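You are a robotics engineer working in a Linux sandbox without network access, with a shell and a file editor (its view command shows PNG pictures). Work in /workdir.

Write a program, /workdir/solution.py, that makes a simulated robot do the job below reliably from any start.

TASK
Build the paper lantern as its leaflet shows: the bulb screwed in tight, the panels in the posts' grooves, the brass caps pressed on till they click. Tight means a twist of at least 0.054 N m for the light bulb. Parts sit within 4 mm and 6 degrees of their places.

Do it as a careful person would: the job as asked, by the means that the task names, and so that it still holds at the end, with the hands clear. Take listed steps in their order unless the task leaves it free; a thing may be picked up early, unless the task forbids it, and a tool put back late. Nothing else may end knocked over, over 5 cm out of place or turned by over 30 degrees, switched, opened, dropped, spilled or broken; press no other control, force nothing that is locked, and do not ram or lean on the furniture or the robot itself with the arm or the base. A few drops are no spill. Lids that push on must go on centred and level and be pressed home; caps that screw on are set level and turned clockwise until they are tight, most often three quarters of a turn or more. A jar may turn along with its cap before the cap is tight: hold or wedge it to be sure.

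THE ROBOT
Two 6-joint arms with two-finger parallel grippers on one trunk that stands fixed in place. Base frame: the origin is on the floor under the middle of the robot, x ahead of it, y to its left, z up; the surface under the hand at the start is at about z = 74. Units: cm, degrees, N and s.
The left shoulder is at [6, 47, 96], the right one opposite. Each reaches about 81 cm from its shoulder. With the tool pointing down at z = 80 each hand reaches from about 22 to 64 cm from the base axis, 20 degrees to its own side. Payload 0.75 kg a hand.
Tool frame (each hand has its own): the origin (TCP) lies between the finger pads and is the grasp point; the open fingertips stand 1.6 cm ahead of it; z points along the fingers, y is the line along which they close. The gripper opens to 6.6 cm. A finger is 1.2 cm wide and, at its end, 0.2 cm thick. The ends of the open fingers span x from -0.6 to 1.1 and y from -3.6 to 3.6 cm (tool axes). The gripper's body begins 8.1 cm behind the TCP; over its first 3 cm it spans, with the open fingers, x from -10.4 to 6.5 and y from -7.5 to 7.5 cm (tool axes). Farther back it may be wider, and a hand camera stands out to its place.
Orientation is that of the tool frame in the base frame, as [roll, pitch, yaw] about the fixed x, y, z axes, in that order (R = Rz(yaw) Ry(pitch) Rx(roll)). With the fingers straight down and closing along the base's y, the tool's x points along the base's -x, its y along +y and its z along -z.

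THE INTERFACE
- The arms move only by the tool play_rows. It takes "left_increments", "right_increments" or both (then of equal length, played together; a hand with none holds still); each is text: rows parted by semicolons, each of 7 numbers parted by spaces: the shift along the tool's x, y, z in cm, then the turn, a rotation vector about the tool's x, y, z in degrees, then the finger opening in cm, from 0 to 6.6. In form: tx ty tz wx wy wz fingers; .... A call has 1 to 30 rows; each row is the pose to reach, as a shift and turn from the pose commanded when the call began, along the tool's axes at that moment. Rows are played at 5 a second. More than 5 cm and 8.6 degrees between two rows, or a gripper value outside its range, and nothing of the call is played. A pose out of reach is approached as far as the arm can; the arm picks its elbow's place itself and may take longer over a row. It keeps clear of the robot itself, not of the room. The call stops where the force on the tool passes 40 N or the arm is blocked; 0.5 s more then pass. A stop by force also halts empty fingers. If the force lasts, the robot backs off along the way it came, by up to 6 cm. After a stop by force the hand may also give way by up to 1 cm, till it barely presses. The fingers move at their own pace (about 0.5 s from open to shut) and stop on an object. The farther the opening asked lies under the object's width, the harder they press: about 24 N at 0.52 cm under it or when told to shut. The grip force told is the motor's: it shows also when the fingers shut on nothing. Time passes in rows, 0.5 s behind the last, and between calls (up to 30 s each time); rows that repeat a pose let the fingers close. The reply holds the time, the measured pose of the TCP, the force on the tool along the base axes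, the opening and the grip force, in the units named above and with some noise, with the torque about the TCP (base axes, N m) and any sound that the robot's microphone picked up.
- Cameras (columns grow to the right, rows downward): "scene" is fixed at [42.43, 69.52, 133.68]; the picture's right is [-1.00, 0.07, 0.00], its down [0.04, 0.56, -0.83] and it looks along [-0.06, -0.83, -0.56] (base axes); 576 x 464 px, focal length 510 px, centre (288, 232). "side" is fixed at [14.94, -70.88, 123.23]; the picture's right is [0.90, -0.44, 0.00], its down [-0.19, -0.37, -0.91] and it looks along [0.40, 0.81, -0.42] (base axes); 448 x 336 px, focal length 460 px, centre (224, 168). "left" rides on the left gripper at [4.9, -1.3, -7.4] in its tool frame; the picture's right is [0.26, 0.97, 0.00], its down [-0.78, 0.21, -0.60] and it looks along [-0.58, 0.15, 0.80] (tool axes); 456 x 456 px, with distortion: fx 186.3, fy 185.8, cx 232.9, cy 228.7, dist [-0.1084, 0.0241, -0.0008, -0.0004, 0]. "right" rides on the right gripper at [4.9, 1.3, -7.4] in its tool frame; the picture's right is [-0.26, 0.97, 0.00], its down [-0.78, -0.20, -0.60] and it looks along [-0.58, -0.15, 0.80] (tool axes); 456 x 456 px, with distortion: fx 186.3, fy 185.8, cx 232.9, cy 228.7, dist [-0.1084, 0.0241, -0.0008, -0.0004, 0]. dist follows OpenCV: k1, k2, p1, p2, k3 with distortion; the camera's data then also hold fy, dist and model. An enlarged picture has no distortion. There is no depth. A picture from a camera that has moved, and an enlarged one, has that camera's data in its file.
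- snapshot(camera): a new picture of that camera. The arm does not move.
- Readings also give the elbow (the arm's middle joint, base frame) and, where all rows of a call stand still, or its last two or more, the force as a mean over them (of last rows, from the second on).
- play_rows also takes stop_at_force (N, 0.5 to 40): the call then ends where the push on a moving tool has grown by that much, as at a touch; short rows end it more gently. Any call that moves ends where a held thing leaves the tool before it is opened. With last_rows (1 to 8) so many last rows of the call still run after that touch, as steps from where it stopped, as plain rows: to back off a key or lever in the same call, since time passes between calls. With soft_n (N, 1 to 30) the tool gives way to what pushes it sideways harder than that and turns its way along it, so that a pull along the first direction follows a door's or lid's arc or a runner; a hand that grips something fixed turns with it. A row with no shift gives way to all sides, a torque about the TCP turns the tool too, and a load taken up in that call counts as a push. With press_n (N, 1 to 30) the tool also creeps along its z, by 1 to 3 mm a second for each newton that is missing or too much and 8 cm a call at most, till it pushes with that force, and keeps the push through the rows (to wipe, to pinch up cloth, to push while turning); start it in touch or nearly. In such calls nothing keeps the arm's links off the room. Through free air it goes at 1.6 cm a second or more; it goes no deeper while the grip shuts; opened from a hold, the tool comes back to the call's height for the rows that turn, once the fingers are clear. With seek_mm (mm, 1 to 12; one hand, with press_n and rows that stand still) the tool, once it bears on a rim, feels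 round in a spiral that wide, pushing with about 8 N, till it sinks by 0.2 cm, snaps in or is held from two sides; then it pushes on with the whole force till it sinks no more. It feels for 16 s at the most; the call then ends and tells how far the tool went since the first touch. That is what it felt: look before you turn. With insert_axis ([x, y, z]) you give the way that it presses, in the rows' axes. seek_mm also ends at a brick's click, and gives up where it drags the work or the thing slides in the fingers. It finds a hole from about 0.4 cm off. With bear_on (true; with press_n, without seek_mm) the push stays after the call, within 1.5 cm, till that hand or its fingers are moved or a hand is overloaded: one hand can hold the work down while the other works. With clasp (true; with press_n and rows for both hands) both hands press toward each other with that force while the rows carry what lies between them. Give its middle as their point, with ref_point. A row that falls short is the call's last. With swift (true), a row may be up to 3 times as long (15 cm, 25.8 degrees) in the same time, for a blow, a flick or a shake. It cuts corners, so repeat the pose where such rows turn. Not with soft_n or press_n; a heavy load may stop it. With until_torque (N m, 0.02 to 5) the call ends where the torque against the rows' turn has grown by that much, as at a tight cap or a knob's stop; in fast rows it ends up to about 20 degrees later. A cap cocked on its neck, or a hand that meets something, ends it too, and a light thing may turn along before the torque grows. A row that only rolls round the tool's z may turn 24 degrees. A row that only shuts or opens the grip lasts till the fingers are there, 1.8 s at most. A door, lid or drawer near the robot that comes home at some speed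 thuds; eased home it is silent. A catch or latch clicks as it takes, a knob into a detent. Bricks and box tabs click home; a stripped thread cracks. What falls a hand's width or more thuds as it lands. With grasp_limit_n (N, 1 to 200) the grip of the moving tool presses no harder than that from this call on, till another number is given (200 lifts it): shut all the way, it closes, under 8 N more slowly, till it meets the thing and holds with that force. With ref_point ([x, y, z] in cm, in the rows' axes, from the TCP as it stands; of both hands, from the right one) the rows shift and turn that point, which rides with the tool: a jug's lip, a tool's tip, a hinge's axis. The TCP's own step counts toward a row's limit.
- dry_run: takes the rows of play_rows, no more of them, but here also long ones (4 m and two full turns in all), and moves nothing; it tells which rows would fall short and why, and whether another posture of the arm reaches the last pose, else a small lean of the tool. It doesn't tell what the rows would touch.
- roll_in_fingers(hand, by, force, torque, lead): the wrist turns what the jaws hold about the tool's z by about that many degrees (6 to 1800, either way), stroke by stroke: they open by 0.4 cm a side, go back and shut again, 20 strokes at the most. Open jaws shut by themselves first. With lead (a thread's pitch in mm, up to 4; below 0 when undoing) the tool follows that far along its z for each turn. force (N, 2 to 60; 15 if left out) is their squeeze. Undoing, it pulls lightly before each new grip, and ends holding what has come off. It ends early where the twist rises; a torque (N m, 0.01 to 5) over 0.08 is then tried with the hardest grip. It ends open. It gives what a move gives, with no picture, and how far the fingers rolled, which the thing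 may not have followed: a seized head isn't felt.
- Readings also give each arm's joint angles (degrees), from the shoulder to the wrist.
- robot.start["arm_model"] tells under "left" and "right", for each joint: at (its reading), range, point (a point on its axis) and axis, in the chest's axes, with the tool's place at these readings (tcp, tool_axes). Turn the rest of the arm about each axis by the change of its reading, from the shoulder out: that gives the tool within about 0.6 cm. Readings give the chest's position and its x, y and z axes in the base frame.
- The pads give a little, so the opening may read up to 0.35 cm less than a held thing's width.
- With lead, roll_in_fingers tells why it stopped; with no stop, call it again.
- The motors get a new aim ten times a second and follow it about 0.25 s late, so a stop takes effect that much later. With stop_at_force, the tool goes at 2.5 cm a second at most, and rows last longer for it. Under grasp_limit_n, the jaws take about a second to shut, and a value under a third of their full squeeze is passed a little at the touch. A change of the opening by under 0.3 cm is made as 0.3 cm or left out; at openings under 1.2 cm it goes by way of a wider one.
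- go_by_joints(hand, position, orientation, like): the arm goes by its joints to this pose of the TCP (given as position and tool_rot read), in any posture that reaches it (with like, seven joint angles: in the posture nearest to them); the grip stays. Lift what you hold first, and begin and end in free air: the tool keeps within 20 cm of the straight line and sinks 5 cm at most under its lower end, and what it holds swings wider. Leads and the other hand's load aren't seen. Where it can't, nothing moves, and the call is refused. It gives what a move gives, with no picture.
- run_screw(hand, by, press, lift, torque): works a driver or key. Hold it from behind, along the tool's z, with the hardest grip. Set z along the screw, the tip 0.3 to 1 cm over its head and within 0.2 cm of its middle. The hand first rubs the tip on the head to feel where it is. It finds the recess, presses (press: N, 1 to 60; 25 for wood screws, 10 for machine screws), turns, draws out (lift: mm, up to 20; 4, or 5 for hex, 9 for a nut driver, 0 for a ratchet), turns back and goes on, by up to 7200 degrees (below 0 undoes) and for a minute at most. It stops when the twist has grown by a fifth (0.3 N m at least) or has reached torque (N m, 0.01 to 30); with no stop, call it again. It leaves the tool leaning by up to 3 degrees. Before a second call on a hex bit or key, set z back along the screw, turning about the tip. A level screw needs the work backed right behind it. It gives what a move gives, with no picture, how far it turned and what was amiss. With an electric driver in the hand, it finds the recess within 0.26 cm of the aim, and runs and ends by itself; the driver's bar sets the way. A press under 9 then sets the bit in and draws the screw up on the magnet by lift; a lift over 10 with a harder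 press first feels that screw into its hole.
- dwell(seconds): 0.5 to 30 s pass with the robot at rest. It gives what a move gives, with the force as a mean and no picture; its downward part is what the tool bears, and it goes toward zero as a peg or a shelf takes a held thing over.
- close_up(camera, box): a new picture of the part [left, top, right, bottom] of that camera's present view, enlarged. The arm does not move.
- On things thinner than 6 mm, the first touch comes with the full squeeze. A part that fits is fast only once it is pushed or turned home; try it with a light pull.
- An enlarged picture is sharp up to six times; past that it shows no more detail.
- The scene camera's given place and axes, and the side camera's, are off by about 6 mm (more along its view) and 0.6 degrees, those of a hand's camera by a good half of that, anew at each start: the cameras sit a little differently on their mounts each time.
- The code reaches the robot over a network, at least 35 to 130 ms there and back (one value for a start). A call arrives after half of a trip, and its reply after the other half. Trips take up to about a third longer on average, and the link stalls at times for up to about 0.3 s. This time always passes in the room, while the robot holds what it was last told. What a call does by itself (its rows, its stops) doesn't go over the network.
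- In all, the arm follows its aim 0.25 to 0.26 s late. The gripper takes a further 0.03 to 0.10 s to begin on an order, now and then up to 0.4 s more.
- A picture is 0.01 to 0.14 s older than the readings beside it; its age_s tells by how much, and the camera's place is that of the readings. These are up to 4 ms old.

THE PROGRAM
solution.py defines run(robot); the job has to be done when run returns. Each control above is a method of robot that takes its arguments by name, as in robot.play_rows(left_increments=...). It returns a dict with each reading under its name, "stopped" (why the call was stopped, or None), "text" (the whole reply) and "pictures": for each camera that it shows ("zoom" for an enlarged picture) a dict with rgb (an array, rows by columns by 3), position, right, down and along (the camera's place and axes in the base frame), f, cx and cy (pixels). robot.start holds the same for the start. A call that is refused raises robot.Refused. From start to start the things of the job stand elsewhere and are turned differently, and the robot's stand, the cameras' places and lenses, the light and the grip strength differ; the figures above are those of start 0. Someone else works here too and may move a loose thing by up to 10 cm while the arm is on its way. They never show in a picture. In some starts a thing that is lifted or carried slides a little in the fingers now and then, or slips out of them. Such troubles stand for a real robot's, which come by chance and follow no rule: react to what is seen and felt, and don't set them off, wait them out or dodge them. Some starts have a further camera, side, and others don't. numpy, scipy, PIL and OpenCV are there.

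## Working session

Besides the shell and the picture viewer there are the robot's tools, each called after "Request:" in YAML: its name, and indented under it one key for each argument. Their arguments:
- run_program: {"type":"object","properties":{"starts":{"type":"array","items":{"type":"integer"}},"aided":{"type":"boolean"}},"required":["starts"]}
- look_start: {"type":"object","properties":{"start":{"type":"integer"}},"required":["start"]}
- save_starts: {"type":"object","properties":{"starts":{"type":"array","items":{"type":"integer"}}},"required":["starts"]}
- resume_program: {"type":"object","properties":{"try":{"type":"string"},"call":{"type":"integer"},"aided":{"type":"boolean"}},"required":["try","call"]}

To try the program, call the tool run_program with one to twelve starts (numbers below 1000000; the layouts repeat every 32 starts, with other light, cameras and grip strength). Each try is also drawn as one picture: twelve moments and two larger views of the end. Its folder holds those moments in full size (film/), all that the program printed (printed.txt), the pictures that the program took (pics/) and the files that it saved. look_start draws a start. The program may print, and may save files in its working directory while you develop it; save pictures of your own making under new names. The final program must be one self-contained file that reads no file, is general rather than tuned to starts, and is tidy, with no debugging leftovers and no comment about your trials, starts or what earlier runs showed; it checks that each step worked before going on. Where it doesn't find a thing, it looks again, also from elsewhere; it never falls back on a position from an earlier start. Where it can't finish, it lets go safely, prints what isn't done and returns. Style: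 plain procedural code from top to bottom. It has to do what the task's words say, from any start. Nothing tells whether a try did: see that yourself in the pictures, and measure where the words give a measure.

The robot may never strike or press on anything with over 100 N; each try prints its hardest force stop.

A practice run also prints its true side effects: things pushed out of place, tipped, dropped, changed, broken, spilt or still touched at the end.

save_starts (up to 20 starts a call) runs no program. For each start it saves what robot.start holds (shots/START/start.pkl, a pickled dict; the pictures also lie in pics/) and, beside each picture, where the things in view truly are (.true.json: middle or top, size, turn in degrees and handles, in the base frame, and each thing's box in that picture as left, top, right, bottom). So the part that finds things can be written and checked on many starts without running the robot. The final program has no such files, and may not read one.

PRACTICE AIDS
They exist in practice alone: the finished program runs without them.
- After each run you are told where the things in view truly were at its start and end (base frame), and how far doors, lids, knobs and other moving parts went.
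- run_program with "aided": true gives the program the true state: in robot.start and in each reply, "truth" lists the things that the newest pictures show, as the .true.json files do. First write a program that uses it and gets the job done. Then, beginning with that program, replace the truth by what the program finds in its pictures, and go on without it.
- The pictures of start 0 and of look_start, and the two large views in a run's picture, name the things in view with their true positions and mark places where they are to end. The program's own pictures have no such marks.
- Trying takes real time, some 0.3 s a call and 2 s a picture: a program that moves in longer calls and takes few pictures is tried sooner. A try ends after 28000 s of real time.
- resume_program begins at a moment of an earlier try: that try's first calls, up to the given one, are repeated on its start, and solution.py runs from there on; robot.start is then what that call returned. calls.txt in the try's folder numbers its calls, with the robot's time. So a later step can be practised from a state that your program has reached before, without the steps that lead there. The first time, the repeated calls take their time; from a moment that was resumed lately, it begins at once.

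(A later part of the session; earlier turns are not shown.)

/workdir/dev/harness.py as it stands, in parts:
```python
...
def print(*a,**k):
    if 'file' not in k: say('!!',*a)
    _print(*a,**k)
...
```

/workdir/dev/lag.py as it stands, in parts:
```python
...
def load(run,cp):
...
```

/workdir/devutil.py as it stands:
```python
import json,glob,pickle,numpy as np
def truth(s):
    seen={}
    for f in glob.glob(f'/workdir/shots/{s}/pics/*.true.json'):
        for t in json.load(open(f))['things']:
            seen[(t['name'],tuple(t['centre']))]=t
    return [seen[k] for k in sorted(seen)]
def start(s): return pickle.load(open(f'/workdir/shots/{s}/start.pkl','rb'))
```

```bash
cd /workdir && grep -h "out of reach, appr" runs/034_start68/log.txt | head -3; grep -h "out of reach, appr" runs/03[1-4]_start*/log.txt | grep -v "joint 5" | cut -c1-330 | head -5;  grep -c "out of reach, appr" runs/03[1-4]_start*/log.txt | grep -v ":0"; sed -n '716,724p' runs/034_start68/calls.txt | cut -c1-400; python3 - <<'E'
import pickle,numpy as np
C=pickle.load(open('/workdir/runs/034_start68/calls.pkl','rb'))
for c in C:
    if 700<=c[0]<=720 and 'right_increments' in c[2]: print(c[0],c[1],c[3]['right_joint angles'],c[3]['right_position'],c[3]['stopped'],c[3]['time_s']); 
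    if c[0]==718: print('\n'.join(c[2]['right_increments'].split(';')))
E
```

```text
[718 1376s]    reply play_rows right hand out of reach, approached as far as the arm can: row 12 (row 12: joint 5 at its end (1 is at the shoulder); short by 2.4 cm and 8.0 degrees)
[720 1378s]    reply play_rows right hand out of reach, approached as far as the arm can: row 1 (row 1: joint 5 at its end (1 is at the shoulder); short by 0.7 cm and 2.0 degrees)
[722 1379s]    reply play_rows right hand out of reach, approached as far as the arm can: row 1 (row 1: joint 5 at its end (1 is at the shoulder); short by 0.7 cm and 2.0 degrees)
[552 1019s]    reply play_rows left hand out of reach, approached as far as the arm can: row 6 (row 6: joint 2 at its end (1 is at the shoulder); short by 0.3 cm and 0.0 degrees)
runs/031_start43/log.txt:2
runs/032_start37/log.txt:1
runs/034_start68/log.txt:9
716 1372.3 s close_up
717 1372.5 s close_up
718 1376.2 s play_rows
719 1376.4 s close_up
720 1377.5 s play_rows
721 1377.7 s close_up
722 1378.7 s play_rows
723 1379.8 s play_rows
724 1379.9 s close_up
708 play_rows [60.7, 0.3, 0.0, 119.3, -5.0, 81.9, 0.8] [19.67, -26.09, 92.62] None 1370.3
718 play_rows [32.6, 1.1, 0.0, 88.5, 16.2, 125.3, -57.6] [24.71, -29.67, 110.34] None 1376.2
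-0.5325 -0.3790 -1.1951 -0.7844 -0.4969 -0.0872 6.6000
 -0.3568 -0.7359 -1.8362 -2.5091 0.6233 -1.6727 6.6000
 -0.1458 -1.1407 -2.5762 -4.5749 1.7390 -3.5604 6.6000
 0.1567 -1.6254 -3.5612 -7.0746 2.5745 -5.8626 6.6000
 0.5890 -2.2107 -4.8326 -10.0710 3.0217 -8.7120 6.6000
 1.1583 -2.9075 -6.3388 -13.6204 3.1086 -12.2426 6.6000
 1.8969 -3.7211 -8.0707 -17.6419 2.6446 -16.5056 6.6000
 2.8159 -4.6298 -9.9558 -21.8807 1.4907 -21.3978 6.6000
 3.9351 -5.6196 -11.9423 -26.1229 -0.4191 -26.8574 6.6000
 5.2649 -6.6668 -13.9686 -30.1443 -3.0707 -32.7877 6.6000
 6.8003 -7.7372 -15.9671 -33.7403 -6.3651 -39.0577 6.6000
 7.8880 -8.8559 -17.5525 -36.4172 -10.4755 -45.1826 6.6000
 4.5695 -10.5521 -16.4530 -38.9616 -16.0000 -50.4091 6.6000
 1.4424 -12.2736 -15.0544 -40.9528 -21.9099 -55.0476 6.6000
 -1.4103 -13.9509 -13.4318 -42.3082 -27.9606 -59.0041 6.6000
 -3.9327 -15.5224 -11.6799 -43.0362 -33.8892 -62.2557 6.6000
 -6.1009 -16.9424 -9.8967 -43.2146 -39.4648 -64.8373 6.6000
 -7.9211 -18.1857 -8.1680 -42.9657 -44.5215 -66.8267 6.6000
 -9.4232 -19.2482 -6.5550 -42.4242 -48.9776 -68.3257 6.6000
 -10.6533 -20.1435 -5.0883 -41.7089 -52.8335 -69.4418 6.6000
 -11.6631 -20.8956 -3.7714 -40.9061 -56.1484 -70.2717 6.6000
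 -12.5172 -21.5439 -2.5672 -40.0511 -59.0648 -70.9047 6.6000
 -13.2799 -22.1323 -1.4126 -39.1316 -61.7620 -71.4097 6.6000
 -13.2799 -22.1323 -1.4126 -39.1316 -61.7620 -71.4097 6.6000
720 play_rows [33.4, 1.3, 0.0, 88.5, 16.9, 125.4, -55.8] [24.42, -29.22, 110.35] None 1377.5
```

```bash
cd /workdir && python3 -c "
from devutil import *
m=start(0)['arm_model']['right'];print([j['range'] for j in m['joints']] if 'joints' in m else m)" | cut -c1-400; ./lg 034_start33 | sed -n '/CHECKPOINT screw_bulb/,$p' | grep -v "hover\|REJECTED" | cut -c1-170 | head -120
```

```text
{'at': [54.73, 29.07, 0.0, 63.57, -0.06, 88.33, 54.55], 'range': [[-175.0, 175.0], [-104.0, 70.0], [0.0, 0.0], [2.0, 178.0], [-175.0, 175.0], [-105.0, 126.0], [-175.0, 175.0]], 'point': [[6.0, -47.0, -4.8], [6.0, -47.0, 0.0], [6.0, -47.0, 0.0], [17.42, -30.85, 23.33], [28.96, -14.54, 22.41], [34.73, -6.38, 21.94], [34.64, -6.54, 11.47]], 'axis': [[0.0, 0.0, 1.0], [-0.8164, 0.5775, 0.0], [0.0, 0.0,
[201 373s] CHECKPOINT screw_bulb 1
[201 373s] ===== keep_site 
[201 373s] keep_site site [ 48.41 -16.36  74.04] yaw 0.0 tilt 0.0 base [ 48.   -16.53  74.02] yaw 0.9 tilt 0.0
[201 373s] ===== fit_next post
[201 373s] pick_up right post 3 lean 30 az 0 at [-0.   -0.26  9.65] [35.33 -1.8  74.09] yaw 90.2 tilt 0.2
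[209 392s]   -> line_up None sd 0.122 mm [352.5 -19.1 784.4] deg [-0.8  0.5 90.1]
[209 392s]   -> pick_up width 1.49
[214 403s]   -> line_up base sd 0.029 mm [51.9 57.8 40.7] deg [  -9.     9.3 -178.7]
[219 409s]   -> ease_in mm [-1.1  1.  -0.4] deg [1.  0.5 0.4] F [ 0.57 -0.56 -1.2 ] read [-11.   -1.9   2.2]
[220 411s]   -> ease_in mm [-0.9  3.3 -1.4] deg [0.6 0.6 0.5] F [ 0.29 -0.28 -1.5 ] read [10.2  6.5 -1.1]
[221 412s]   -> ease_in mm [-0.5  3.3 -2.6] deg [0.5 0.4 0.5] F [-0.  -0.  -1.5] read [ 1.2 -0.1  2.5]
[222 414s]   -> ease_in mm [-0.7  2.6  1.1] deg [0.6 0.4 0.3] F [-0. -0. -3.] read [-2.8 -2.3 10. ]
[223 414s]   -> line_up base sd 0.110 mm [54.6 56.6  8.6] deg [ -0.5  -3.8 179.9]
[223 414s] let_go right post 3 [ 53.43 -10.8   74.88] yaw -179.4 tilt 2.4 lean 29 az 91
[227 418s]   -> is_seated post 3 0 True mm [ 0.  -0.1  0.6] deg [ 0.1 -0.1 -0.1]
[227 418s] CHECKPOINT fit_next 2
[227 418s] ===== fit_next post
[227 418s] pick_up right post 2 lean 40 az -2 at [0.23 0.   9.69] [35.33 -6.99 74.08] yaw -2.6 tilt 0.2
[236 436s]   -> line_up None sd 0.138 mm [354.5 -70.5 785. ] deg [ 0.4  0.2 -0.5]
[236 436s]   -> pick_up width 1.52
[241 448s]   -> line_up base sd 0.043 mm [ 56.  -51.7  37.5] deg [ 0.3 -9.  89.4]
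[244 452s]   -> ease_in mm [-1.7  0.6  1.1] deg [-0.7  0.6  1.3] F [-0.56 -0.57 -1.2 ] read [ 9.2  2.6 -0.1]
[245 455s]   -> ease_in mm [-3.4  0.6 -2.9] deg [-0.5  0.7  0.8] F [-0.28 -0.29 -1.5 ] read [-6.  -1.2  1.9]
[246 456s]   -> ease_in mm [-2.7  0.1  0.4] deg [-0.4  0.7  0.4] F [-0.  -0.  -1.5] read [ 0.5 -1.3  7.1]
[247 457s]   -> ease_in mm [-3.2  0.3  1.3] deg [-0.8  1.   1.1] F [-0. -0. -3.] read [-1.1 -0.2 11.2]
[249 457s]   -> line_up base sd 0.084 mm [ 54.2 -55.1   9.5] deg [-0.1 -1.3 90.1]
[249 457s] let_go right post 2 [ 53.49 -21.94  74.97] yaw 90.8 tilt 1.1 lean 39 az 88
[253 461s]   -> is_seated post 2 3 True mm [0.1 0.1 1.5] deg [-0.4  0.6  0.7]
[253 461s] CHECKPOINT fit_next 3
[253 461s] ===== fit_next post
[253 461s] pick_up right post 1 lean 30 az 2 at [0.   0.26 9.65] [ 35.35 -12.17  74.07] yaw -88.4 tilt 0.1
[261 484s]   -> line_up None sd 0.113 mm [ 353.9 -123.5  784. ] deg [  0.2  -1.  -89.7]
[261 484s]   -> pick_up width 1.49
[264 488s]   -> line_up base sd 0.045 mm [-52.9  57.5  37.9] deg [  8.3   0.9 -89.5]
[266 491s]   -> ease_in mm [-0.5 -0.4  1.9] deg [-0.2  0.3 -0.7] F [-0.56 -0.58 -1.2 ] read [4.8 6.8 0.1]
[267 494s]   -> ease_in mm [ 0. -2. -2.] deg [-0.6  0.4 -0.4] F [-0.28 -0.29 -1.5 ] read [-2.7 -4.5  1.3]
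[268 495s]   -> ease_in mm [ 0.1 -2.  -1.9] deg [-0.2  0.4 -0.6] F [-0.  -0.  -1.5] read [0.7 1.  2.8]
[269 496s]   -> ease_in mm [ 0.3 -2.   1.4] deg [-0.3  0.5 -1. ] F [-0. -0. -3.] read [-1.9 -2.4 11.9]
[270 496s]   -> line_up base sd 0.127 mm [-50.5  53.7   8.9] deg [  2.9  -2.  -89. ]
[270 496s] let_go right post 1 [ 42.91 -11.26  74.91] yaw -88.1 tilt 3.2 lean 30 az 1
[273 499s]   -> is_seated post 1 1 True mm [-0.1 -0.1  0.5] deg [ 0.2 -0.3 -0.1]
[273 499s] CHECKPOINT fit_next 4
[273 499s] ===== fit_next post
[273 499s] pick_up right post 4 lean 30 az 0 at [0.   0.26 9.65] [35.35  3.4  74.09] yaw -89.8 tilt 0.1
[282 510s]   -> line_up None sd 0.125 mm [353.2  32.3 785.1] deg [  0.1  -0.4 -88.5]
[282 510s]   -> pick_up width 1.49
[285 519s]   -> line_up base sd 0.056 mm [-56.2 -60.8  38.6] deg [ 2.2 -3.9  0. ]
[287 522s]   -> ease_in mm [1.7 2.3 3.4] deg [ 0.3 -0.2 -0.1] F [-0.56 -0.57 -1.2 ] read [ 2.8  0.9 10.6]
[288 525s]   -> ease_in mm [1.5 1.6 6.6] deg [ 0.4 -0.7  0.4] F [-0.28 -0.29 -1.5 ] read [-5.2 -1.8 13. ]
[289 527s]   -> ease_in mm [-3.4  0.4 -1.1] deg [-0.1  0.3  0.3] F [0. 0. 0.] read [ 1.9  0.9 -5.6]
[292 529s]   -> line_up base sd 0.048 mm [-56.  -42.6  38.4] deg [8.8 4.6 0.4]
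[294 532s]   -> ease_in mm [-1.9  2.4  2.2] deg [-0.1  0.1 -0.2] F [ 0.57 -0.56 -1.2 ] read [-8.3 -1.1 11. ]
[295 534s]   -> ease_in mm [-0.4  1.7  5.7] deg [ 0.4 -0.3 -0.3] F [ 0.29 -0.28 -1.5 ] read [1.6 1.7 7.6]
[296 536s]   -> ease_in mm [-1.8  0.2 -1.5] deg [-0.1  0.3  0.2] F [0. 0. 0.] read [ 0.8  0.6 -4.6]
[299 539s]   -> line_up base sd 0.048 mm [-57.1 -60.3  37.8] deg [ 3.2 -3.7 -1. ]
[302 542s]   -> ease_in mm [1.9 2.2 2.5] deg [ 0.2 -0.4  0.3] F [-0.56 -0.57 -1.2 ] read [3.4 1.7 9.1]
[303 545s]   -> ease_in mm [1.6 1.4 5.7] deg [ 0.4 -0.3  0. ] F [-0.28 -0.29 -1.5 ] read [-6.8 -2.9 13. ]
[304 547s]   -> ease_in mm [-0.9  0.7 -0.7] deg [-0.   0.1  0.2] F [0. 0. 0.] read [-0.5  0.6 -4.3]
[307 549s]   -> line_up base sd 0.048 mm [-56.7 -50.6  38.9] deg [5.5 5.1 0. ]
[309 552s]   -> ease_in mm [-1.4  2.7  2.5] deg [-0.1 -0.1 -0. ] F [ 0.57 -0.56 -1.2 ] read [-9.2 -2.  11.5]
[310 554s]   -> ease_in mm [-0.1  1.9  5.3] deg [ 0.  -0.3  0.2] F [ 0.29 -0.28 -1.5 ] read [ 2.2 -0.3  8.2]
[311 555s]   -> ease_in mm [-1.2 -0.5 -1.3] deg [-0.2  0.1  0.4] F [0. 0. 0.] read [ 2.9  1.3 -3.2]
[314 558s]   -> line_up base sd 0.047 mm [-53.5 -47.1  37. ] deg [ 9.  -5.6 -0.9]
[316 561s]   -> ease_in mm [0.5 1.3 2. ] deg [ 0.1 -0.4  0.5] F [-0.56 -0.57 -1.2 ] read [5.6 2.  5.5]
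[317 563s]   -> ease_in mm [1.1 1.1 4.7] deg [ 0.4 -0.4 -0.3] F [-0.28 -0.29 -1.5 ] read [-6.  -3.6 11.8]
[318 565s]   -> ease_in mm [-1.5 -1.1 -2.2] deg [-0.3 -0.   0.3] F [0. 0. 0.] read [ 1.2  0.7 -5.4]
[322 568s]   -> line_up base sd 0.043 mm [-58.7 -49.7  38.1] deg [5.3 5.7 0.5]
[324 570s]   -> ease_in mm [-2.7 -0.6  0.8] deg [-0.6  0.1  0.2] F [ 0.57 -0.56 -1.2 ] read [-9.6 -1.6  7.3]
[325 572s]   -> ease_in mm [-0.5 -1.4  3.7] deg [-0.  -0.3  0.1] F [ 0.29 -0.28 -1.5 ] read [2.8 0.1 4.6]
[326 573s]   -> ease_in mm [-3.3 -0.1 -2.9] deg [-0.1  0.4  0.4] F [0. 0. 0.] read [ 0.4  0.  -4.7]
[329 576s]   -> line_up base sd 0.046 mm [-54.  -52.3  40.2] deg [ 5.5 -5.1 -0.3]
[332 580s]   -> ease_in mm [1.5 2.6 2.2] deg [ 0.5 -0.5  0.5] F [-0.56 -0.57 -1.2 ] read [3.9 2.  7.1]
[333 583s]   -> ease_in mm [1.  1.6 5.4] deg [ 0.3 -0.4  0.4] F [-0.28 -0.29 -1.5 ] read [-4.7 -2.9 10.9]
[334 584s]   -> ease_in mm [-1.8 -1.1 -1.5] deg [-0.3 -0.   0.1] F [0. 0. 0.] read [ 0.4  0.  -5.6]
[337 587s]   -> line_up base sd 0.053 mm [-55.6 -44.6  39.9] deg [ 9.3  4.3 -0.4]
[339 590s]   -> ease_in mm [-2.   1.5  1.9] deg [-0.3 -0.  -0.1] F [ 0.57 -0.56 -1.2 ] read [-7.3 -0.5  8.2]
[340 591s]   -> ease_in mm [ 1.2 -2.7  1.7] deg [-0.2 -0.1 -0.4] F [ 0.29 -0.28 -1.5 ] read [6.3 3.2 1.1]
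[341 593s]   -> ease_in mm [-2.3  0.4 -2.1] deg [-0.   0.2  0.6] F [0. 0. 0.] read [ 1.1  0.7 -4.7]
[341 593s] !! Trouble: post 4 does not go into its hole.
[344 596s]   -> line_up base sd 0.047 mm [-52.7 -47.2  39.1] deg [ 9.7 -6.2 -1.8]
[347 599s]   -> ease_in mm [0.2 0.7 1.7] deg [-0.  -0.2  0.5] F [-0.56 -0.57 -1.2 ] read [5.7 4.2 1.9]
[348 602s]   -> ease_in mm [ 1.  -0.2  2.7] deg [ 0.  -0.3 -0.3] F [-0.28 -0.29 -1.5 ] read [-6.5 -2.2  7.5]
[349 603s]   -> ease_in mm [-1.5  0.2 -0.8] deg [-0.1  0.3  0.2] F [0. 0. 0.] read [ 1.1  1.  -4.8]
[352 606s]   -> line_up base sd 0.046 mm [-57.9 -49.6  39.5] deg [ 6.2  5.4 -0.2]
[354 608s]   -> ease_in mm [ 1.7 -1.4  0.2] deg [-0.6 -0.5  0.3] F [ 0.57 -0.56 -1.2 ] read [-6.1 -1.4  6.3]
[355 610s]   -> ease_in mm [ 2.4 -1.8  3. ] deg [-0.2 -0.6 -0.2] F [ 0.29 -0.28 -1.5 ] read [5.7 2.5 3.6]
[356 611s]   -> ease_in mm [-1.  -1.6 -1.2] deg [-0.4  0.2  0. ] F [0. 0. 0.] read [ 0.2 -0.3 -5.2]
[359 614s]   -> line_up base sd 0.041 mm [-53.7 -50.1  38.8] deg [ 7.7 -4.7 -1.3]
[361 616s]   -> ease_in mm [-0.6  0.5  2.2] deg [-0.1 -0.3  0.7] F [-0.56 -0.57 -1.2 ] read [5.4 3.7 2.4]
[362 619s]   -> ease_in mm [-0.1 -0.3  3.2] deg [ 0.  -0.  -0.1] F [-0.28 -0.29 -1.5 ] read [-7.2 -3.   7.7]
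[363 620s]   -> ease_in mm [-2.1 -0.3 -0.9] deg [-0.1  0.2  0.5] F [0. 0. 0.] read [ 0.1  0.5 -3.9]
[366 623s]   -> line_up base sd 0.042 mm [-57.6 -50.6  38.5] deg [5.7 5.2 0.6]
[369 626s]   -> ease_in mm [-1.7  0.7  1.9] deg [-0.1 -0.  -0.2] F [ 0.58 -0.56 -1.2 ] read [-8.3  0.4  9.1]
[370 628s]   -> ease_in mm [-0.3 -0.5  5.1] deg [ 0.  -0.1 -0. ] F [ 0.29 -0.28 -1.5 ] read [2.2 2.1 7.8]
[371 629s]   -> ease_in mm [-3.5 -0.7 -1.7] deg [-0.5  0.4  0.3] F [0. 0. 0.] read [ 0.8 -0.1 -4.6]
[374 632s]   -> line_up base sd 0.041 mm [-55.9 -50.4  38. ] deg [ 7.7 -3.9 -0.8]
[376 634s]   -> ease_in mm [0.8 0.1 2.1] deg [-0.1 -0.3  0.3] F [-0.56 -0.57 -1.2 ] read [5.4 4.5 2.1]
[377 636s]   -> ease_in mm [-0.5 -0.4  3.4] deg [ 0.1  0.1 -0.2] F [-0.28 -0.29 -1.5 ] read [-5.6 -3.3  8.9]
[378 638s]   -> ease_in mm [-2.  -1.9 -0.7] deg [-0.3  0.2 -0. ] F [0. 0. 0.] read [ 0.6  0.5 -4.9]
[381 640s]   -> line_up base sd 0.039 mm [-57.1 -52.3  38.7] deg [5.5 4.8 0.3]
[383 643s]   -> ease_in mm [-1.1  2.   2.3] deg [-0.3 -0.1  0.3] F [ 0.58 -0.56 -1.2 ] read [-9.  -1.9  9.8]
[384 645s]   -> ease_in mm [ 2.7 -0.8  3.4] deg [-0.1 -0.5  0.1] F [ 0.29 -0.28 -1.5 ] read [6.9 4.5 3.2]
[385 646s]   -> ease_in mm [-1.5 -1.8 -1.7] deg [-0.3  0.2 -0. ] F [0. 0. 0.] read [ 1.2  0.2 -4.4]
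[388 649s]   -> line_up base sd 0.042 mm [-55.3 -51.5  37.7] deg [ 7.8 -4.5 -1.7]
[391 652s]   -> ease_in mm [0.  0.1 2.5] deg [-0.2 -0.2  0.5] F [-0.56 -0.57 -1.2 ] read [6.2 4.  3. ]
[392 654s]   -> ease_in mm [ 1.  -0.1  3.7] deg [ 0.1 -0.4 -0.2] F [-0.28 -0.29 -1.5 ] read [-5.3 -4.2  7.7]
[393 656s]   -> ease_in mm [-3.  -0.7 -1.5] deg [-0.4  0.3  0.3] F [0. 0. 0.] read [ 0.8  0.4 -4.9]
[396 658s]   -> line_up base sd 0.040 mm [-57.3 -52.7  40. ] deg [5.6 5.1 0. ]
[398 660s]   -> ease_in mm [ 1.  -0.6  1.5] deg [-0.6 -0.4  0.2] F [ 0.58 -0.56 -1.2 ] read [-1.3  0.9  6.5]
[399 662s]   -> ease_in mm [ 1.9 -0.5  4. ] deg [-0.  -0.5  0. ] F [ 0.29 -0.28 -1.5 ] read [5.8 4.1 3.4]
[400 664s]   -> ease_in mm [-0.9 -0.9 -0.7] deg [-0.3  0.2  0.2] F [0. 0. 0.] read [ 2.2  0.9 -3.9]
[400 664s] !! Trouble: post 4 does not go into its hole.
[403 666s]   -> line_up base sd 0.038 mm [-53.8 -51.8  38.2] deg [ 6.1 -5.2  0.3]
[406 670s]   -> ease_in mm [0.5 0.  2.6] deg [-0.1 -0.3  0.5] F [-0.56 -0.57 -1.2 ] read [6.2 5.1 1.4]
[407 672s]   -> ease_in mm [ 1.1 -0.3  3.8] deg [ 0.1 -0.5  0.1] F [-0.28 -0.29 -1.5 ] read [-4.8 -3.2  7.6]
[408 673s]   -> ease_in mm [-2.4 -0.1 -1.3] deg [-0.2  0.2  0.3] F [0. 0. 0.] read [ 1.1  1.3 -5.6]
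[411 676s]    see 411 right post 4 q0.70 n168 s3 WIDER [ 0.07  0.01 -0.08] [-2.4 -0.1  2.3]
[412 676s]   -> line_up base sd 0.029 mm [-60.1 -51.4  37.7] deg [2.1 6.1 6.3]
[415 680s]   -> ease_in mm [-0.1  0.3 -0. ] deg [-0.2 -0.2  0.6] F [ 0.57 -0.56 -1.2 ] read [-7.5 -0.8  5.8]
[416 682s]   -> ease_in mm [ 0.   0.5 -1.2] deg [-0.3 -0.1  0.5] F [ 0.29 -0.28 -1.5 ] read [ 7.7  5.3 -2.8]
```

```bash
cd /workdir && ./lg 034_start33 see | sed -n '/^\[273 /,/^\[300 /p' | cut -c1-170 | head -44; ./vw 034_start33 3 520 284 285 291 292 411 412
```

```text
[273 499s]    see 273 right base q0.65 n300 s1  [ 0.01  0.03 -0.01] [-0.  0.  0.]
[273 499s]    see 273 right post 1 q0.80 n196 s1  [-0.01 -0.01  0.05] [ 0.2 -0.3 -0.1]
[273 499s]   -> is_seated post 1 1 True mm [-0.1 -0.1  0.5] deg [ 0.2 -0.3 -0.1]
[273 499s] CHECKPOINT fit_next 4
[273 499s] ===== fit_next post
[273 499s] pick_up right post 4 lean 30 az 0 at [0.   0.26 9.65] [35.35  3.4  74.09] yaw -89.8 tilt 0.1
[275 503s]    see 275 right post 4 q0.78 n217 s2  [0.08 0.1  0.01] [ 0.  -0.1  0.1]
[282 510s]    see 282 side post 4 q0.78 n186 s1  [-0.05 -0.01 -0.02] [0.3 0.3 1.1]
[282 510s]   -> line_up None sd 0.125 mm [353.2  32.3 785.1] deg [  0.1  -0.4 -88.5]
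[282 510s]   -> pick_up width 1.49
[285 519s]    see 285 right base q0.65 n150 s1  [-0.03  0.01 -0.06] [-0.1 -0.  -0.2]
[285 519s]    see 285 right post 4 q0.76 n111 s7  [-0.32 -0.87  0.19] [-3.5  1.7 -0.3]
[285 519s]   -> line_up base sd 0.056 mm [-56.2 -60.8  38.6] deg [ 2.2 -3.9  0. ]
[286 521s]   -> hover mm [-1.1 -0.8 -0.9] deg [-0.1 -0.1  0.2]
[287 522s]   -> ease_in mm [1.7 2.3 3.4] deg [ 0.3 -0.2 -0.1] F [-0.56 -0.57 -1.2 ] read [ 2.8  0.9 10.6]
[288 525s]   -> ease_in mm [1.5 1.6 6.6] deg [ 0.4 -0.7  0.4] F [-0.28 -0.29 -1.5 ] read [-5.2 -1.8 13. ]
[289 527s]   -> ease_in mm [-3.4  0.4 -1.1] deg [-0.1  0.3  0.3] F [0. 0. 0.] read [ 1.9  0.9 -5.6]
[292 529s]    see 292 right base q0.73 n218 s1  [-0.01 -0.02  0.02] [-0.  -0.1  0.2]
[292 529s]    see 292 right post 4 q0.72 n99 s8  [ 0.25  0.83 -0.05] [ 3.3 -1.1  0.9]
[292 529s]   -> line_up base sd 0.048 mm [-56.  -42.6  38.4] deg [8.8 4.6 0.4]
[293 531s]   -> hover mm [-0.5 -0.9 -0.8] deg [-0.   0.1  0.3]
[294 532s]   -> ease_in mm [-1.9  2.4  2.2] deg [-0.1  0.1 -0.2] F [ 0.57 -0.56 -1.2 ] read [-8.3 -1.1 11. ]
[295 534s]   -> ease_in mm [-0.4  1.7  5.7] deg [ 0.4 -0.3 -0.3] F [ 0.29 -0.28 -1.5 ] read [1.6 1.7 7.6]
[296 536s]   -> ease_in mm [-1.8  0.2 -1.5] deg [-0.1  0.3  0.2] F [0. 0. 0.] read [ 0.8  0.6 -4.6]
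[299 539s]    see 299 right base q0.71 n201 s2  [ 0.09  0.03 -0.07] [-0.1  0.  -0.3]
[299 539s]    see 299 right post 4 q0.72 n120 s12  [-0.37 -0.79 -0.01] [-2.5  1.9 -1.1]
[299 539s]   -> line_up base sd 0.048 mm [-57.1 -60.3  37.8] deg [ 3.2 -3.7 -1. ]
[301 541s]   -> hover mm [-0.9 -1.2 -0.6] deg [-0.1  0.  -0.1]
[302 542s]   -> ease_in mm [1.9 2.2 2.5] deg [ 0.2 -0.4  0.3] F [-0.56 -0.57 -1.2 ] read [3.4 1.7 9.1]
[303 545s]   -> ease_in mm [1.6 1.4 5.7] deg [ 0.4 -0.3  0. ] F [-0.28 -0.29 -1.5 ] read [-6.8 -2.9 13. ]
[304 547s]   -> ease_in mm [-0.9  0.7 -0.7] deg [-0.   0.1  0.2] F [0. 0. 0.] read [-0.5  0.6 -4.3]
[307 549s]    see 307 right base q0.74 n216 s1  [-0.05 -0.04 -0.  ] [-0.1 -0.1  0.3]
[307 549s]    see 307 right post 4 q0.70 n114 s1  [0.1  0.01 0.02] [-0.1 -0.7  0.1]
[307 549s]   -> line_up base sd 0.048 mm [-56.7 -50.6  38.9] deg [5.5 5.1 0. ]
[308 550s]   -> hover mm [-0.8  1.3 -0.1] deg [0.1 0.1 0.2]
[309 552s]   -> ease_in mm [-1.4  2.7  2.5] deg [-0.1 -0.1 -0. ] F [ 0.57 -0.56 -1.2 ] read [-9.2 -2.  11.5]
[310 554s]   -> ease_in mm [-0.1  1.9  5.3] deg [ 0.  -0.3  0.2] F [ 0.29 -0.28 -1.5 ] read [ 2.2 -0.3  8.2]
[311 555s]   -> ease_in mm [-1.2 -0.5 -1.3] deg [-0.2  0.1  0.4] F [0. 0. 0.] read [ 2.9  1.3 -3.2]
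[314 558s]    see 314 right base q0.68 n209 s1  [ 0.04 -0.05 -0.05] [-0.1 -0.  -0.2]
[314 558s]    see 314 right post 4 q0.69 n126 s2  [ 0.04  0.48 -0.06] [ 3.5 -0.3 -1.4]
[314 558s]   -> line_up base sd 0.047 mm [-53.5 -47.1  37. ] deg [ 9.  -5.6 -0.9]
[315 560s]   -> hover mm [-1.  -0.7 -1.3] deg [ 0.1  0.1 -0.1]
[316 561s]   -> ease_in mm [0.5 1.3 2. ] deg [ 0.1 -0.4  0.5] F [-0.56 -0.57 -1.2 ] read [5.6 2.  5.5]
[317 563s]   -> ease_in mm [1.1 1.1 4.7] deg [ 0.4 -0.4 -0.3] F [-0.28 -0.29 -1.5 ] read [-6.  -3.6 11.8]Traceback (most recent call last):
  File "/workdir/./vw", line 10, in <module>
    else: im=np.array(Image.open(glob.glob(f'/workdir/runs/{run}*/views/{n:04d}.jpg')[0]))
                                 ~~~~~~~~~~~~~~~~~~~~~~~~~~~~~~~~~~~~~~~~~~~~~~~~~~~~^^^
IndexError: list index out of range
```

View /tmp/m.png

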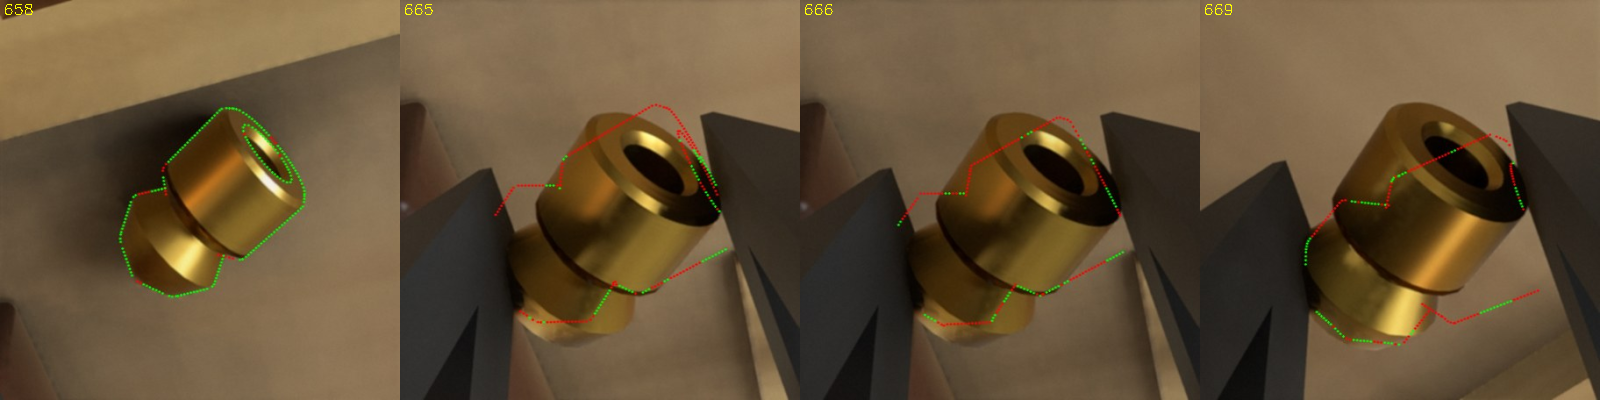

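```bash
cd /workdir && ./lg 034_start33 see | grep "see 41[12]" | cut -c1-120; ./vw 034_start33 3 520 285 292 299 307 411 412
```

```text
[411 676s]    see 411 right base q0.68 n171 s0  [ 0.06  0.   -0.02] [-0. -0.  0.]
[411 676s]    see 411 right post 4 q0.70 n168 s3 WIDER [ 0.07  0.01 -0.08] [-2.4 -0.1  2.3]
[412 676s]    see 412 left base q0.72 n208 s3  [ 0.11 -0.07 -0.04] [ 0.1  0.  -0.1]
[412 676s]    see 412 left post 4 q0.85 n214 s13  [-0.05 -0.   -0.  ] [-1.5  0.6  3.9]
```

View /tmp/m.png

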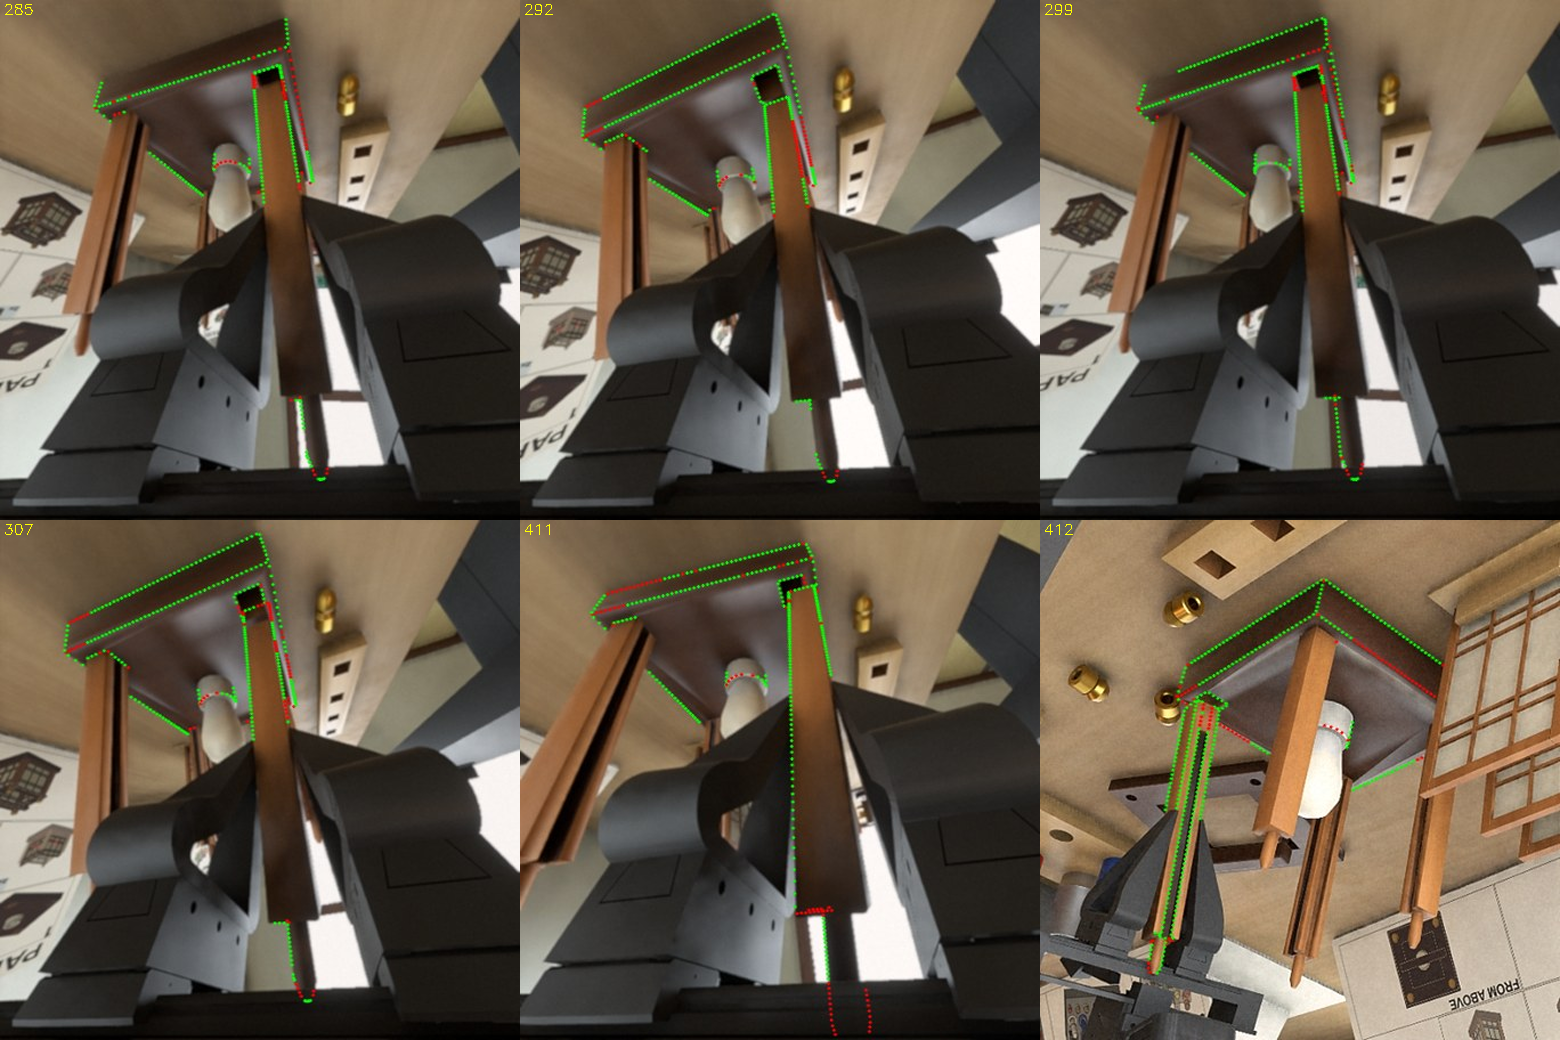

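```bash
cd /workdir && cat src/c_edges.py
```

```text
# ---------------------------------------------------------------- matching a shape to the edges in a picture

BINS = 8
GAMMA = 2.0


def to_pixels(view, points):
    """Pixels of points that are given in the camera's axes."""
    flat = points[..., :2] / np.maximum(points[..., 2:], 0.5)
    if view["dist"] is not None:
        squared = np.minimum((flat ** 2).sum(-1, keepdims=True), 5.0)
        flat = flat * (1 + view["dist"][0] * squared + view["dist"][1] * squared ** 2)
    return flat * view["focal"] + view["centre"]


def inside_picture(view, points, border=3):
    pixels = to_pixels(view, points)
    return (points[..., 2] > 1.5) & ((pixels > border) & (pixels < view["size"] - 1 - border)).all(-1)


def find_edges(view):
    """Adds the picture's edge points, and for each direction the distance to the nearest of them."""
    light = (view["rgb"].astype(np.float32) + 6) ** GAMMA
    grey = light.mean(2)
    layers = [cv2.GaussianBlur(grey, (0, 0), 0.8),
              cv2.GaussianBlur(light[..., 0] - light[..., 1], (0, 0), 1.3) * 1.3,
              cv2.GaussianBlur(light[..., 1] - light[..., 2], (0, 0), 1.3) * 0.7]
    gx = np.array([cv2.Scharr(layer, -1, 1, 0) / 32 for layer in layers])
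    gy = np.array([cv2.Scharr(layer, -1, 0, 1) / 32 for layer in layers])
    xx, yy, xy = (gx * gx).sum(0), (gy * gy).sum(0), (gx * gy).sum(0)
    strength = np.sqrt((xx + yy + np.hypot(xx - yy, 2 * xy)) / 2)
    angle = np.arctan2(2 * xy, xx - yy) / 2
    rows, columns = np.indices(grey.shape, np.float32)
    ahead, behind = (cv2.remap(strength, columns + s * np.cos(angle), rows + s * np.sin(angle), cv2.INTER_LINEAR,
                               borderMode=cv2.BORDER_REPLICATE) for s in (1, -1))
    contrast = strength / (2 * GAMMA * cv2.GaussianBlur(grey, (0, 0), 1.2) ** (1 - 0.5 / GAMMA))
    around = cv2.dilate(contrast, np.ones((7, 7), np.uint8))
    floor = max(0.07, 2.6 * np.percentile(contrast[::3, ::3], 35))
    ridge = (strength >= ahead) & (strength > behind) & (contrast > floor) & (contrast > 0.25 * around)
    _, labels, stats, _ = cv2.connectedComponentsWithStats(ridge.astype(np.uint8))
    ridge &= stats[labels, cv2.CC_STAT_AREA] >= 7
    offset = ((ahead - behind)[ridge] / (2 * (2 * strength - ahead - behind)[ridge] + 1e-6))
    across = angle[ridge]
    view["edge points"] = np.c_[columns[ridge] + offset * np.cos(across), rows[ridge] + offset * np.sin(across)]
    view["edge tree"] = cKDTree(np.c_[view["edge points"], 2.5 * np.cos(2 * across), 2.5 * np.sin(2 * across)])
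    view["edge angle"] = across
    view["distance"] = np.array([
        cv2.distanceTransform((~(ridge & (np.abs(wrap(angle - k * np.pi / BINS, np.pi)) < 19 * DEG))).astype(np.uint8),
                              cv2.DIST_L2, 3) for k in range(BINS)])


def turned_lines(profile, eye):
    """The outline of a body of revolution about z, as seen from the eye."""
    step = np.diff(profile, axis=0)
    normal = unit(np.c_[step[:, 1], -step[:, 0]])
    reach, bearing = np.hypot(eye[0], eye[1]) + 1e-9, heading(eye)
    level = normal[:, 0] * profile[:-1, 0] - normal[:, 1] * (eye[2] - profile[:-1, 1])
    cosine = level / np.where(np.abs(normal[:, 0]) < 1e-6, 1e-9, normal[:, 0] * reach)
    lines, seen = [], []
    for side in (1, -1):
        angle = bearing + side * np.arccos(np.clip(cosine, -1, 1))
        ends = [np.c_[p[:, 0] * np.cos(angle), p[:, 0] * np.sin(angle), p[:, 1]] for p in (profile[:-1], profile[1:])]
        lines.append(np.stack(ends, 1))
        seen.append(np.abs(cosine) < 1)
    angles = np.arange(25) * np.pi / 12
    middle = angles[:-1] + np.pi / 24
    facing = normal[:, :1] * reach * np.cos(middle - bearing) > level[:, None]
    for k in range(1, len(profile) - 1):
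        radius = profile[k, 0] * 1.005
        rim = np.c_[radius * np.cos(angles), radius * np.sin(angles), np.full(25, profile[k, 1])]
        lines.append(np.stack([rim[:-1], rim[1:]], 1))
        convex = normal[k - 1, 0] * normal[k, 1] > normal[k - 1, 1] * normal[k, 0]
        crease = normal[k - 1] @ normal[k] < 0.5
        seen.append(convex & ((facing[k - 1] != facing[k]) | (crease & facing[k])))
    return np.concatenate(lines), np.concatenate(seen)


def shape_lines(shape, eye):
    """All lines of a shape, and which of them face the eye."""
    lines = shape["lines"]
    sight = unit(eye - lines[:, 0])
    seen = np.maximum((sight * lines[:, 2]).sum(1), (sight * lines[:, 3]).sum(1)) > 0.04
    if shape["profile"] is None:
        return lines[:, :2], seen
    more, more_seen = turned_lines(shape["profile"], eye)
    return np.concatenate([lines[:, :2], more]), np.r_[seen, more_seen]


def blocked(points, eye, boxes):
    """Which points lie behind or in one of the boxes (low and high corners), seen from the eye."""
    if len(boxes) == 0 or len(points) == 0:
        return np.zeros(len(points), bool)
    ray = eye - points
    ray = np.where(np.abs(ray) < 1e-9, 1e-9, ray)[:, None]
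    low, high = (boxes[:, 0] - points[:, None]) / ray, (boxes[:, 1] - points[:, None]) / ray
    enter, leave = np.minimum(low, high).max(2), np.maximum(low, high).min(2)
    return ((enter < leave) & (leave > 0) & (enter < 1)).any(1)


def edge_samples(view, shape, pose, screens):
    """Points on the lines of a shape (its pose in the camera's axes) that should show in the picture.

    Screens are the things that may stand in front: each a pose in the shape's axes and its boxes.
    """
    eye = inverse(pose)[:3, 3]
    lines, seen = shape_lines(shape, eye)
    index = np.flatnonzero(seen)
    ends = to_pixels(view, apply(pose, lines[index]))
    length = np.linalg.norm(ends[:, 1] - ends[:, 0], axis=1)
    counts = np.clip(np.round(length / 4), length > 1.2, 400).astype(int)
    line = np.repeat(index, counts)
    part = (np.arange(len(line)) - np.repeat(np.cumsum(counts) - counts, counts) + 0.5) / np.repeat(counts, counts)
    points = lines[line, 0] + part[:, None] * (lines[line, 1] - lines[line, 0])
    keep = inside_picture(view, apply(pose, points))
    points, line = points[keep], line[keep]
    keep = ~blocked(points, eye, shape["solid"] + np.array([[0.06], [-0.06]]))
    if shape["profile"] is not None:
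        radius, height = shape["profile"].T
        probes = points[:, None] + unit(eye - points)[:, None] * np.geomspace(0.15, 12, 24)[:, None]
        limit = np.interp(probes[..., 2], height, radius, left=0, right=0)
        keep &= ~(np.hypot(probes[..., 0], probes[..., 1]) < limit - 0.05).any(1)
    for screen, boxes in screens:
        back = inverse(screen)
        keep &= ~blocked(apply(back, points), apply(back, eye), boxes)
    points, line = points[keep], line[keep]
    return points, unit(lines[line, 1] - lines[line, 0]), line


def sample_motion(view, pose, points, tangents):
    """The samples' pixels, the direction across their lines, and how the pixels move with a twist of the shape."""
    seen = apply(pose, points)
    pixels = to_pixels(view, seen)
    slope = np.stack([to_pixels(view, seen + 1e-3 * pose[:3, k]) - pixels for k in range(3)], 2) * 1e3
    along = unit((slope @ tangents[:, :, None])[..., 0])
    motion = np.concatenate([slope, np.cross(points[:, None], slope)], 2)
    return pixels, np.c_[-along[:, 1], along[:, 0]], motion


def edge_gaps(view, pixels, normals, places):
    """For each row of places (the samples' pixels under one guess), the distances to edges that run the same way."""
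    bins = np.round(np.arctan2(normals[:, 1], normals[:, 0]) * BINS / np.pi).astype(int) % BINS
    width, height = view["size"]
    columns, rows = (places[..., 0] + 0.5).astype(np.int32), (places[..., 1] + 0.5).astype(np.int32)
    outside = (columns < 0) | (columns >= width) | (rows < 0) | (rows >= height)
    index = (bins * height + np.clip(rows, 0, height - 1)) * width + np.clip(columns, 0, width - 1)
    return np.where(outside, 50, view["distance"].ravel()[index])


def search_twists(view, pixels, normals, motion, spread, count=4):
    """The few twists, within the spread (a covariance), that lay the samples best on the edges."""
    rng = np.random.default_rng(0)
    pick = np.linspace(0, len(pixels) - 1, min(len(pixels), 140)).astype(int)
    pixels, normals, motion = pixels[pick], normals[pick], motion[pick]
    root = np.linalg.cholesky(spread)
    _, sizes, modes = np.linalg.svd((normals[:, None] @ motion)[:, 0] @ root, full_matrices=False)
    sizes = sizes / np.sqrt(len(pick)) + 1e-6
    basis = root @ modes.T
    moves = (motion @ basis).reshape(-1, 6).T.astype(np.float32)
    scale = 1.5
    while np.prod(np.maximum(1, 3.5 * sizes / scale)) > 3000:
        scale *= 1.15
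    guesses = rng.normal(size=(3000, 6)) * np.where(sizes > 0.4 * scale, 1.3, 0.3)
    guesses[0] = 0
    while True:
        places = pixels + (guesses.astype(np.float32) @ moves).reshape(len(guesses), -1, 2)
        gaps = np.minimum(edge_gaps(view, pixels, normals, places) / (1.5 * scale), 1)
        order = np.argsort(gaps.mean(1) + 0.005 * (guesses ** 2).sum(1))[:600]
        best = []
        while len(order) and len(best) < (count if scale < 1.6 else 30):
            best.append(guesses[order[0]])
            order = order[np.linalg.norm((guesses[order] - best[-1]) * sizes, axis=1) > max(scale, 2.0)]
        if scale < 1.6:
            return [basis @ guess for guess in best]
        noise = rng.normal(size=(len(best), 1500 // len(best), 6)) * np.minimum(0.6, 0.45 * scale / sizes)
        noise[:, 0] = 0
        guesses = (np.array(best)[:, None] + noise).reshape(-1, 6)
        scale = max(1.5, scale * 0.62)


def pixels_per_cm(view, pose, points):
    return view["focal"][0] / np.median(apply(pose, points)[:, 2])


def sample_variance(view, pose, samples):
    """The samples of one line share most of their error, so many of them tell little more than a few."""
    points, _, line = samples
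    bias = 0.25 ** 2 + (0.012 * pixels_per_cm(view, pose, points)) ** 2
    return 0.5 ** 2 + bias * np.maximum(np.bincount(line)[line], 6) / 2


def settle_on_edges(view, pose, twist, samples, spread):
    """Refines a twist of the pose. Gives it with the edges' information about it and each sample's misfit."""
    points, tangents, _ = samples
    weight_of_prior, variance = np.linalg.inv(spread), sample_variance(view, pose, samples)
    for gate in np.array([4.0, 3.0, 2.2, 1.8, 1.6, 1.6]) * max(1, pixels_per_cm(view, pose, points) / 50):
        pixels, normals, motion = sample_motion(view, pose @ from_twist(twist), points, tangents)
        across = np.arctan2(normals[:, 1], normals[:, 0])
        match = view["edge tree"].query(np.c_[pixels, 2.5 * np.cos(2 * across), 2.5 * np.sin(2 * across)])[1]
        gap = view["edge points"][match] - pixels
        misfit = (gap * normals).sum(1)
        alike = (np.abs(wrap(view["edge angle"][match] - across, np.pi)) < 28 * DEG) & (np.hypot(*gap.T) < gate + 1)
        agree = alike * np.maximum(1 - (misfit / gate) ** 2, 0) ** 2
        rows = (normals[:, None] @ motion)[:, 0]
        weights = agree / variance
        information = rows.T @ (rows * weights[:, None])
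        twist = twist + np.linalg.solve(information + weight_of_prior,
                                        rows.T @ (weights * misfit) - weight_of_prior @ twist)
    return twist, information, agree, match


def match_shape(view, shape, pose, spread, screens=()):
    """Finds a shape near its expected pose in the camera's axes. Gives None where too little of it is in view."""
    if "distance" not in view:
        find_edges(view)
    samples = edge_samples(view, shape, pose, screens)
    if len(samples[0]) < 16 or len(view["edge points"]) < 16:
        return None
    fits = []
    for twist in search_twists(view, *sample_motion(view, pose, *samples[:2]), spread):
        twist, _, agree, _ = settle_on_edges(view, pose, twist, samples, spread)
        fits.append((agree.mean() - 0.005 * twist @ np.linalg.solve(spread, twist), twist))
    twist = max(fits, key=lambda fit: fit[0])[1]
    back = inverse(from_twist(twist))
    samples = edge_samples(view, shape, pose @ from_twist(twist), [(back @ s, boxes) for s, boxes in screens])
    if len(samples[0]) < 16:
        return None
    twist, information, agree, match = settle_on_edges(view, pose, twist, samples, spread)
    return {"twist": twist, "information": information, "quality": agree.mean(), "count": len(agree),
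            "surprise": twist @ np.linalg.solve(spread, twist), "samples": samples, "agree": agree, "match": match}
```

```bash
cd /workdir && cat > dev/t_tries.py <<'E'
import re,glob,sys,collections
for pat in sys.argv[1:]:
  for f in sorted(glob.glob(f'/workdir/runs/{pat}*/log.txt')):
    out=[];cur=None
    for l in open(f):
        m=re.search(r'===== (\w+) ?(\w*)',l)
        if m:
            if cur: out.append(cur)
            cur=[m[2] if m[1]=='fit_next' else None,0]
        if cur and '-> hover' in l: cur[1]+=1
        if cur and ('put_down' in l or ' regrip' in l): cur[1]-=1
    if cur: out.append(cur)
    d=collections.defaultdict(str)
    for k,n in out:
        if k: d[k]+=str(n) if n<10 else '+'
    print(f.split('/')[3],dict(d))
E
python3 dev/t_tries.py 032 034
```

```text
032_start32 {'bulb': '1', 'post': '1131', 'panel': '1111', 'frame': '1', 'cap': '1111'}
032_start33 {'bulb': '1', 'post': '1111', 'panel': '1141', 'frame': '1', 'cap': '1111'}
032_start34 {'bulb': '1', 'post': '1221', 'panel': '1111', 'frame': '1', 'cap': '1111'}
032_start36 {'bulb': '1', 'post': '1112', 'panel': '1111', 'frame': '1', 'cap': '1152'}
032_start37 {'bulb': '1', 'post': '1115', 'panel': '1111', 'frame': '1', 'cap': '1111'}
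032_start39 {'bulb': '1', 'post': '1511', 'panel': '1111', 'frame': '1', 'cap': '1111'}
032_start41 {'bulb': '1', 'post': '1111', 'panel': '1111', 'frame': '1', 'cap': '1111'}
032_start42 {'bulb': '1', 'post': '1113', 'panel': '1111', 'frame': '1', 'cap': '1110'}
032_start43 {'bulb': '1', 'post': '3311', 'panel': '113'}
032_start44 {'bulb': '1', 'post': '1111', 'panel': '1111', 'frame': '1', 'cap': '1111'}
032_start45 {'bulb': '1', 'post': '1111', 'panel': '1111', 'frame': '1', 'cap': '1111'}
032_start46 {'bulb': '1', 'post': '1111', 'panel': '1111', 'frame': '1', 'cap': '1111'}
034_start33 {'bulb': '1', 'post': '111+', 'panel': '1110'}
034_start42 {'bulb': '1', 'post': '1111', 'panel': '1111', 'frame': '1', 'cap': '1111'}
034_start43 {'bulb': '1', 'post': '1121', 'panel': '1111', 'frame': '1', 'cap': '1111'}
034_start46 {'bulb': '1', 'post': '1111', 'panel': '1311', 'frame': '1', 'cap': '1111'}
034_start64 {'bulb': '1', 'post': '1111', 'panel': '1111', 'frame': '1', 'cap': '2111'}
034_start65 {'bulb': '1', 'post': '1116', 'panel': '1121', 'frame': '1', 'cap': '1111'}
034_start66 {'bulb': '1', 'post': '1122', 'panel': '1111', 'frame': '1', 'cap': '1111'}
034_start67 {'bulb': '+', 'post': '1111', 'panel': '1111', 'frame': '1', 'cap': '1112'}
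034_start68 {'bulb': '1', 'post': '1111', 'panel': '1111', 'frame': '1', 'cap': '1110'}
034_start69 {'bulb': '1', 'post': '1211', 'panel': '1111', 'frame': '0'}
034_start70 {'bulb': '1', 'post': '2111', 'panel': '1111', 'frame': '1', 'cap': '1111'}
034_start72 {'bulb': '1', 'post': '1221', 'panel': '1111', 'frame': '1', 'cap': '1111'}
```

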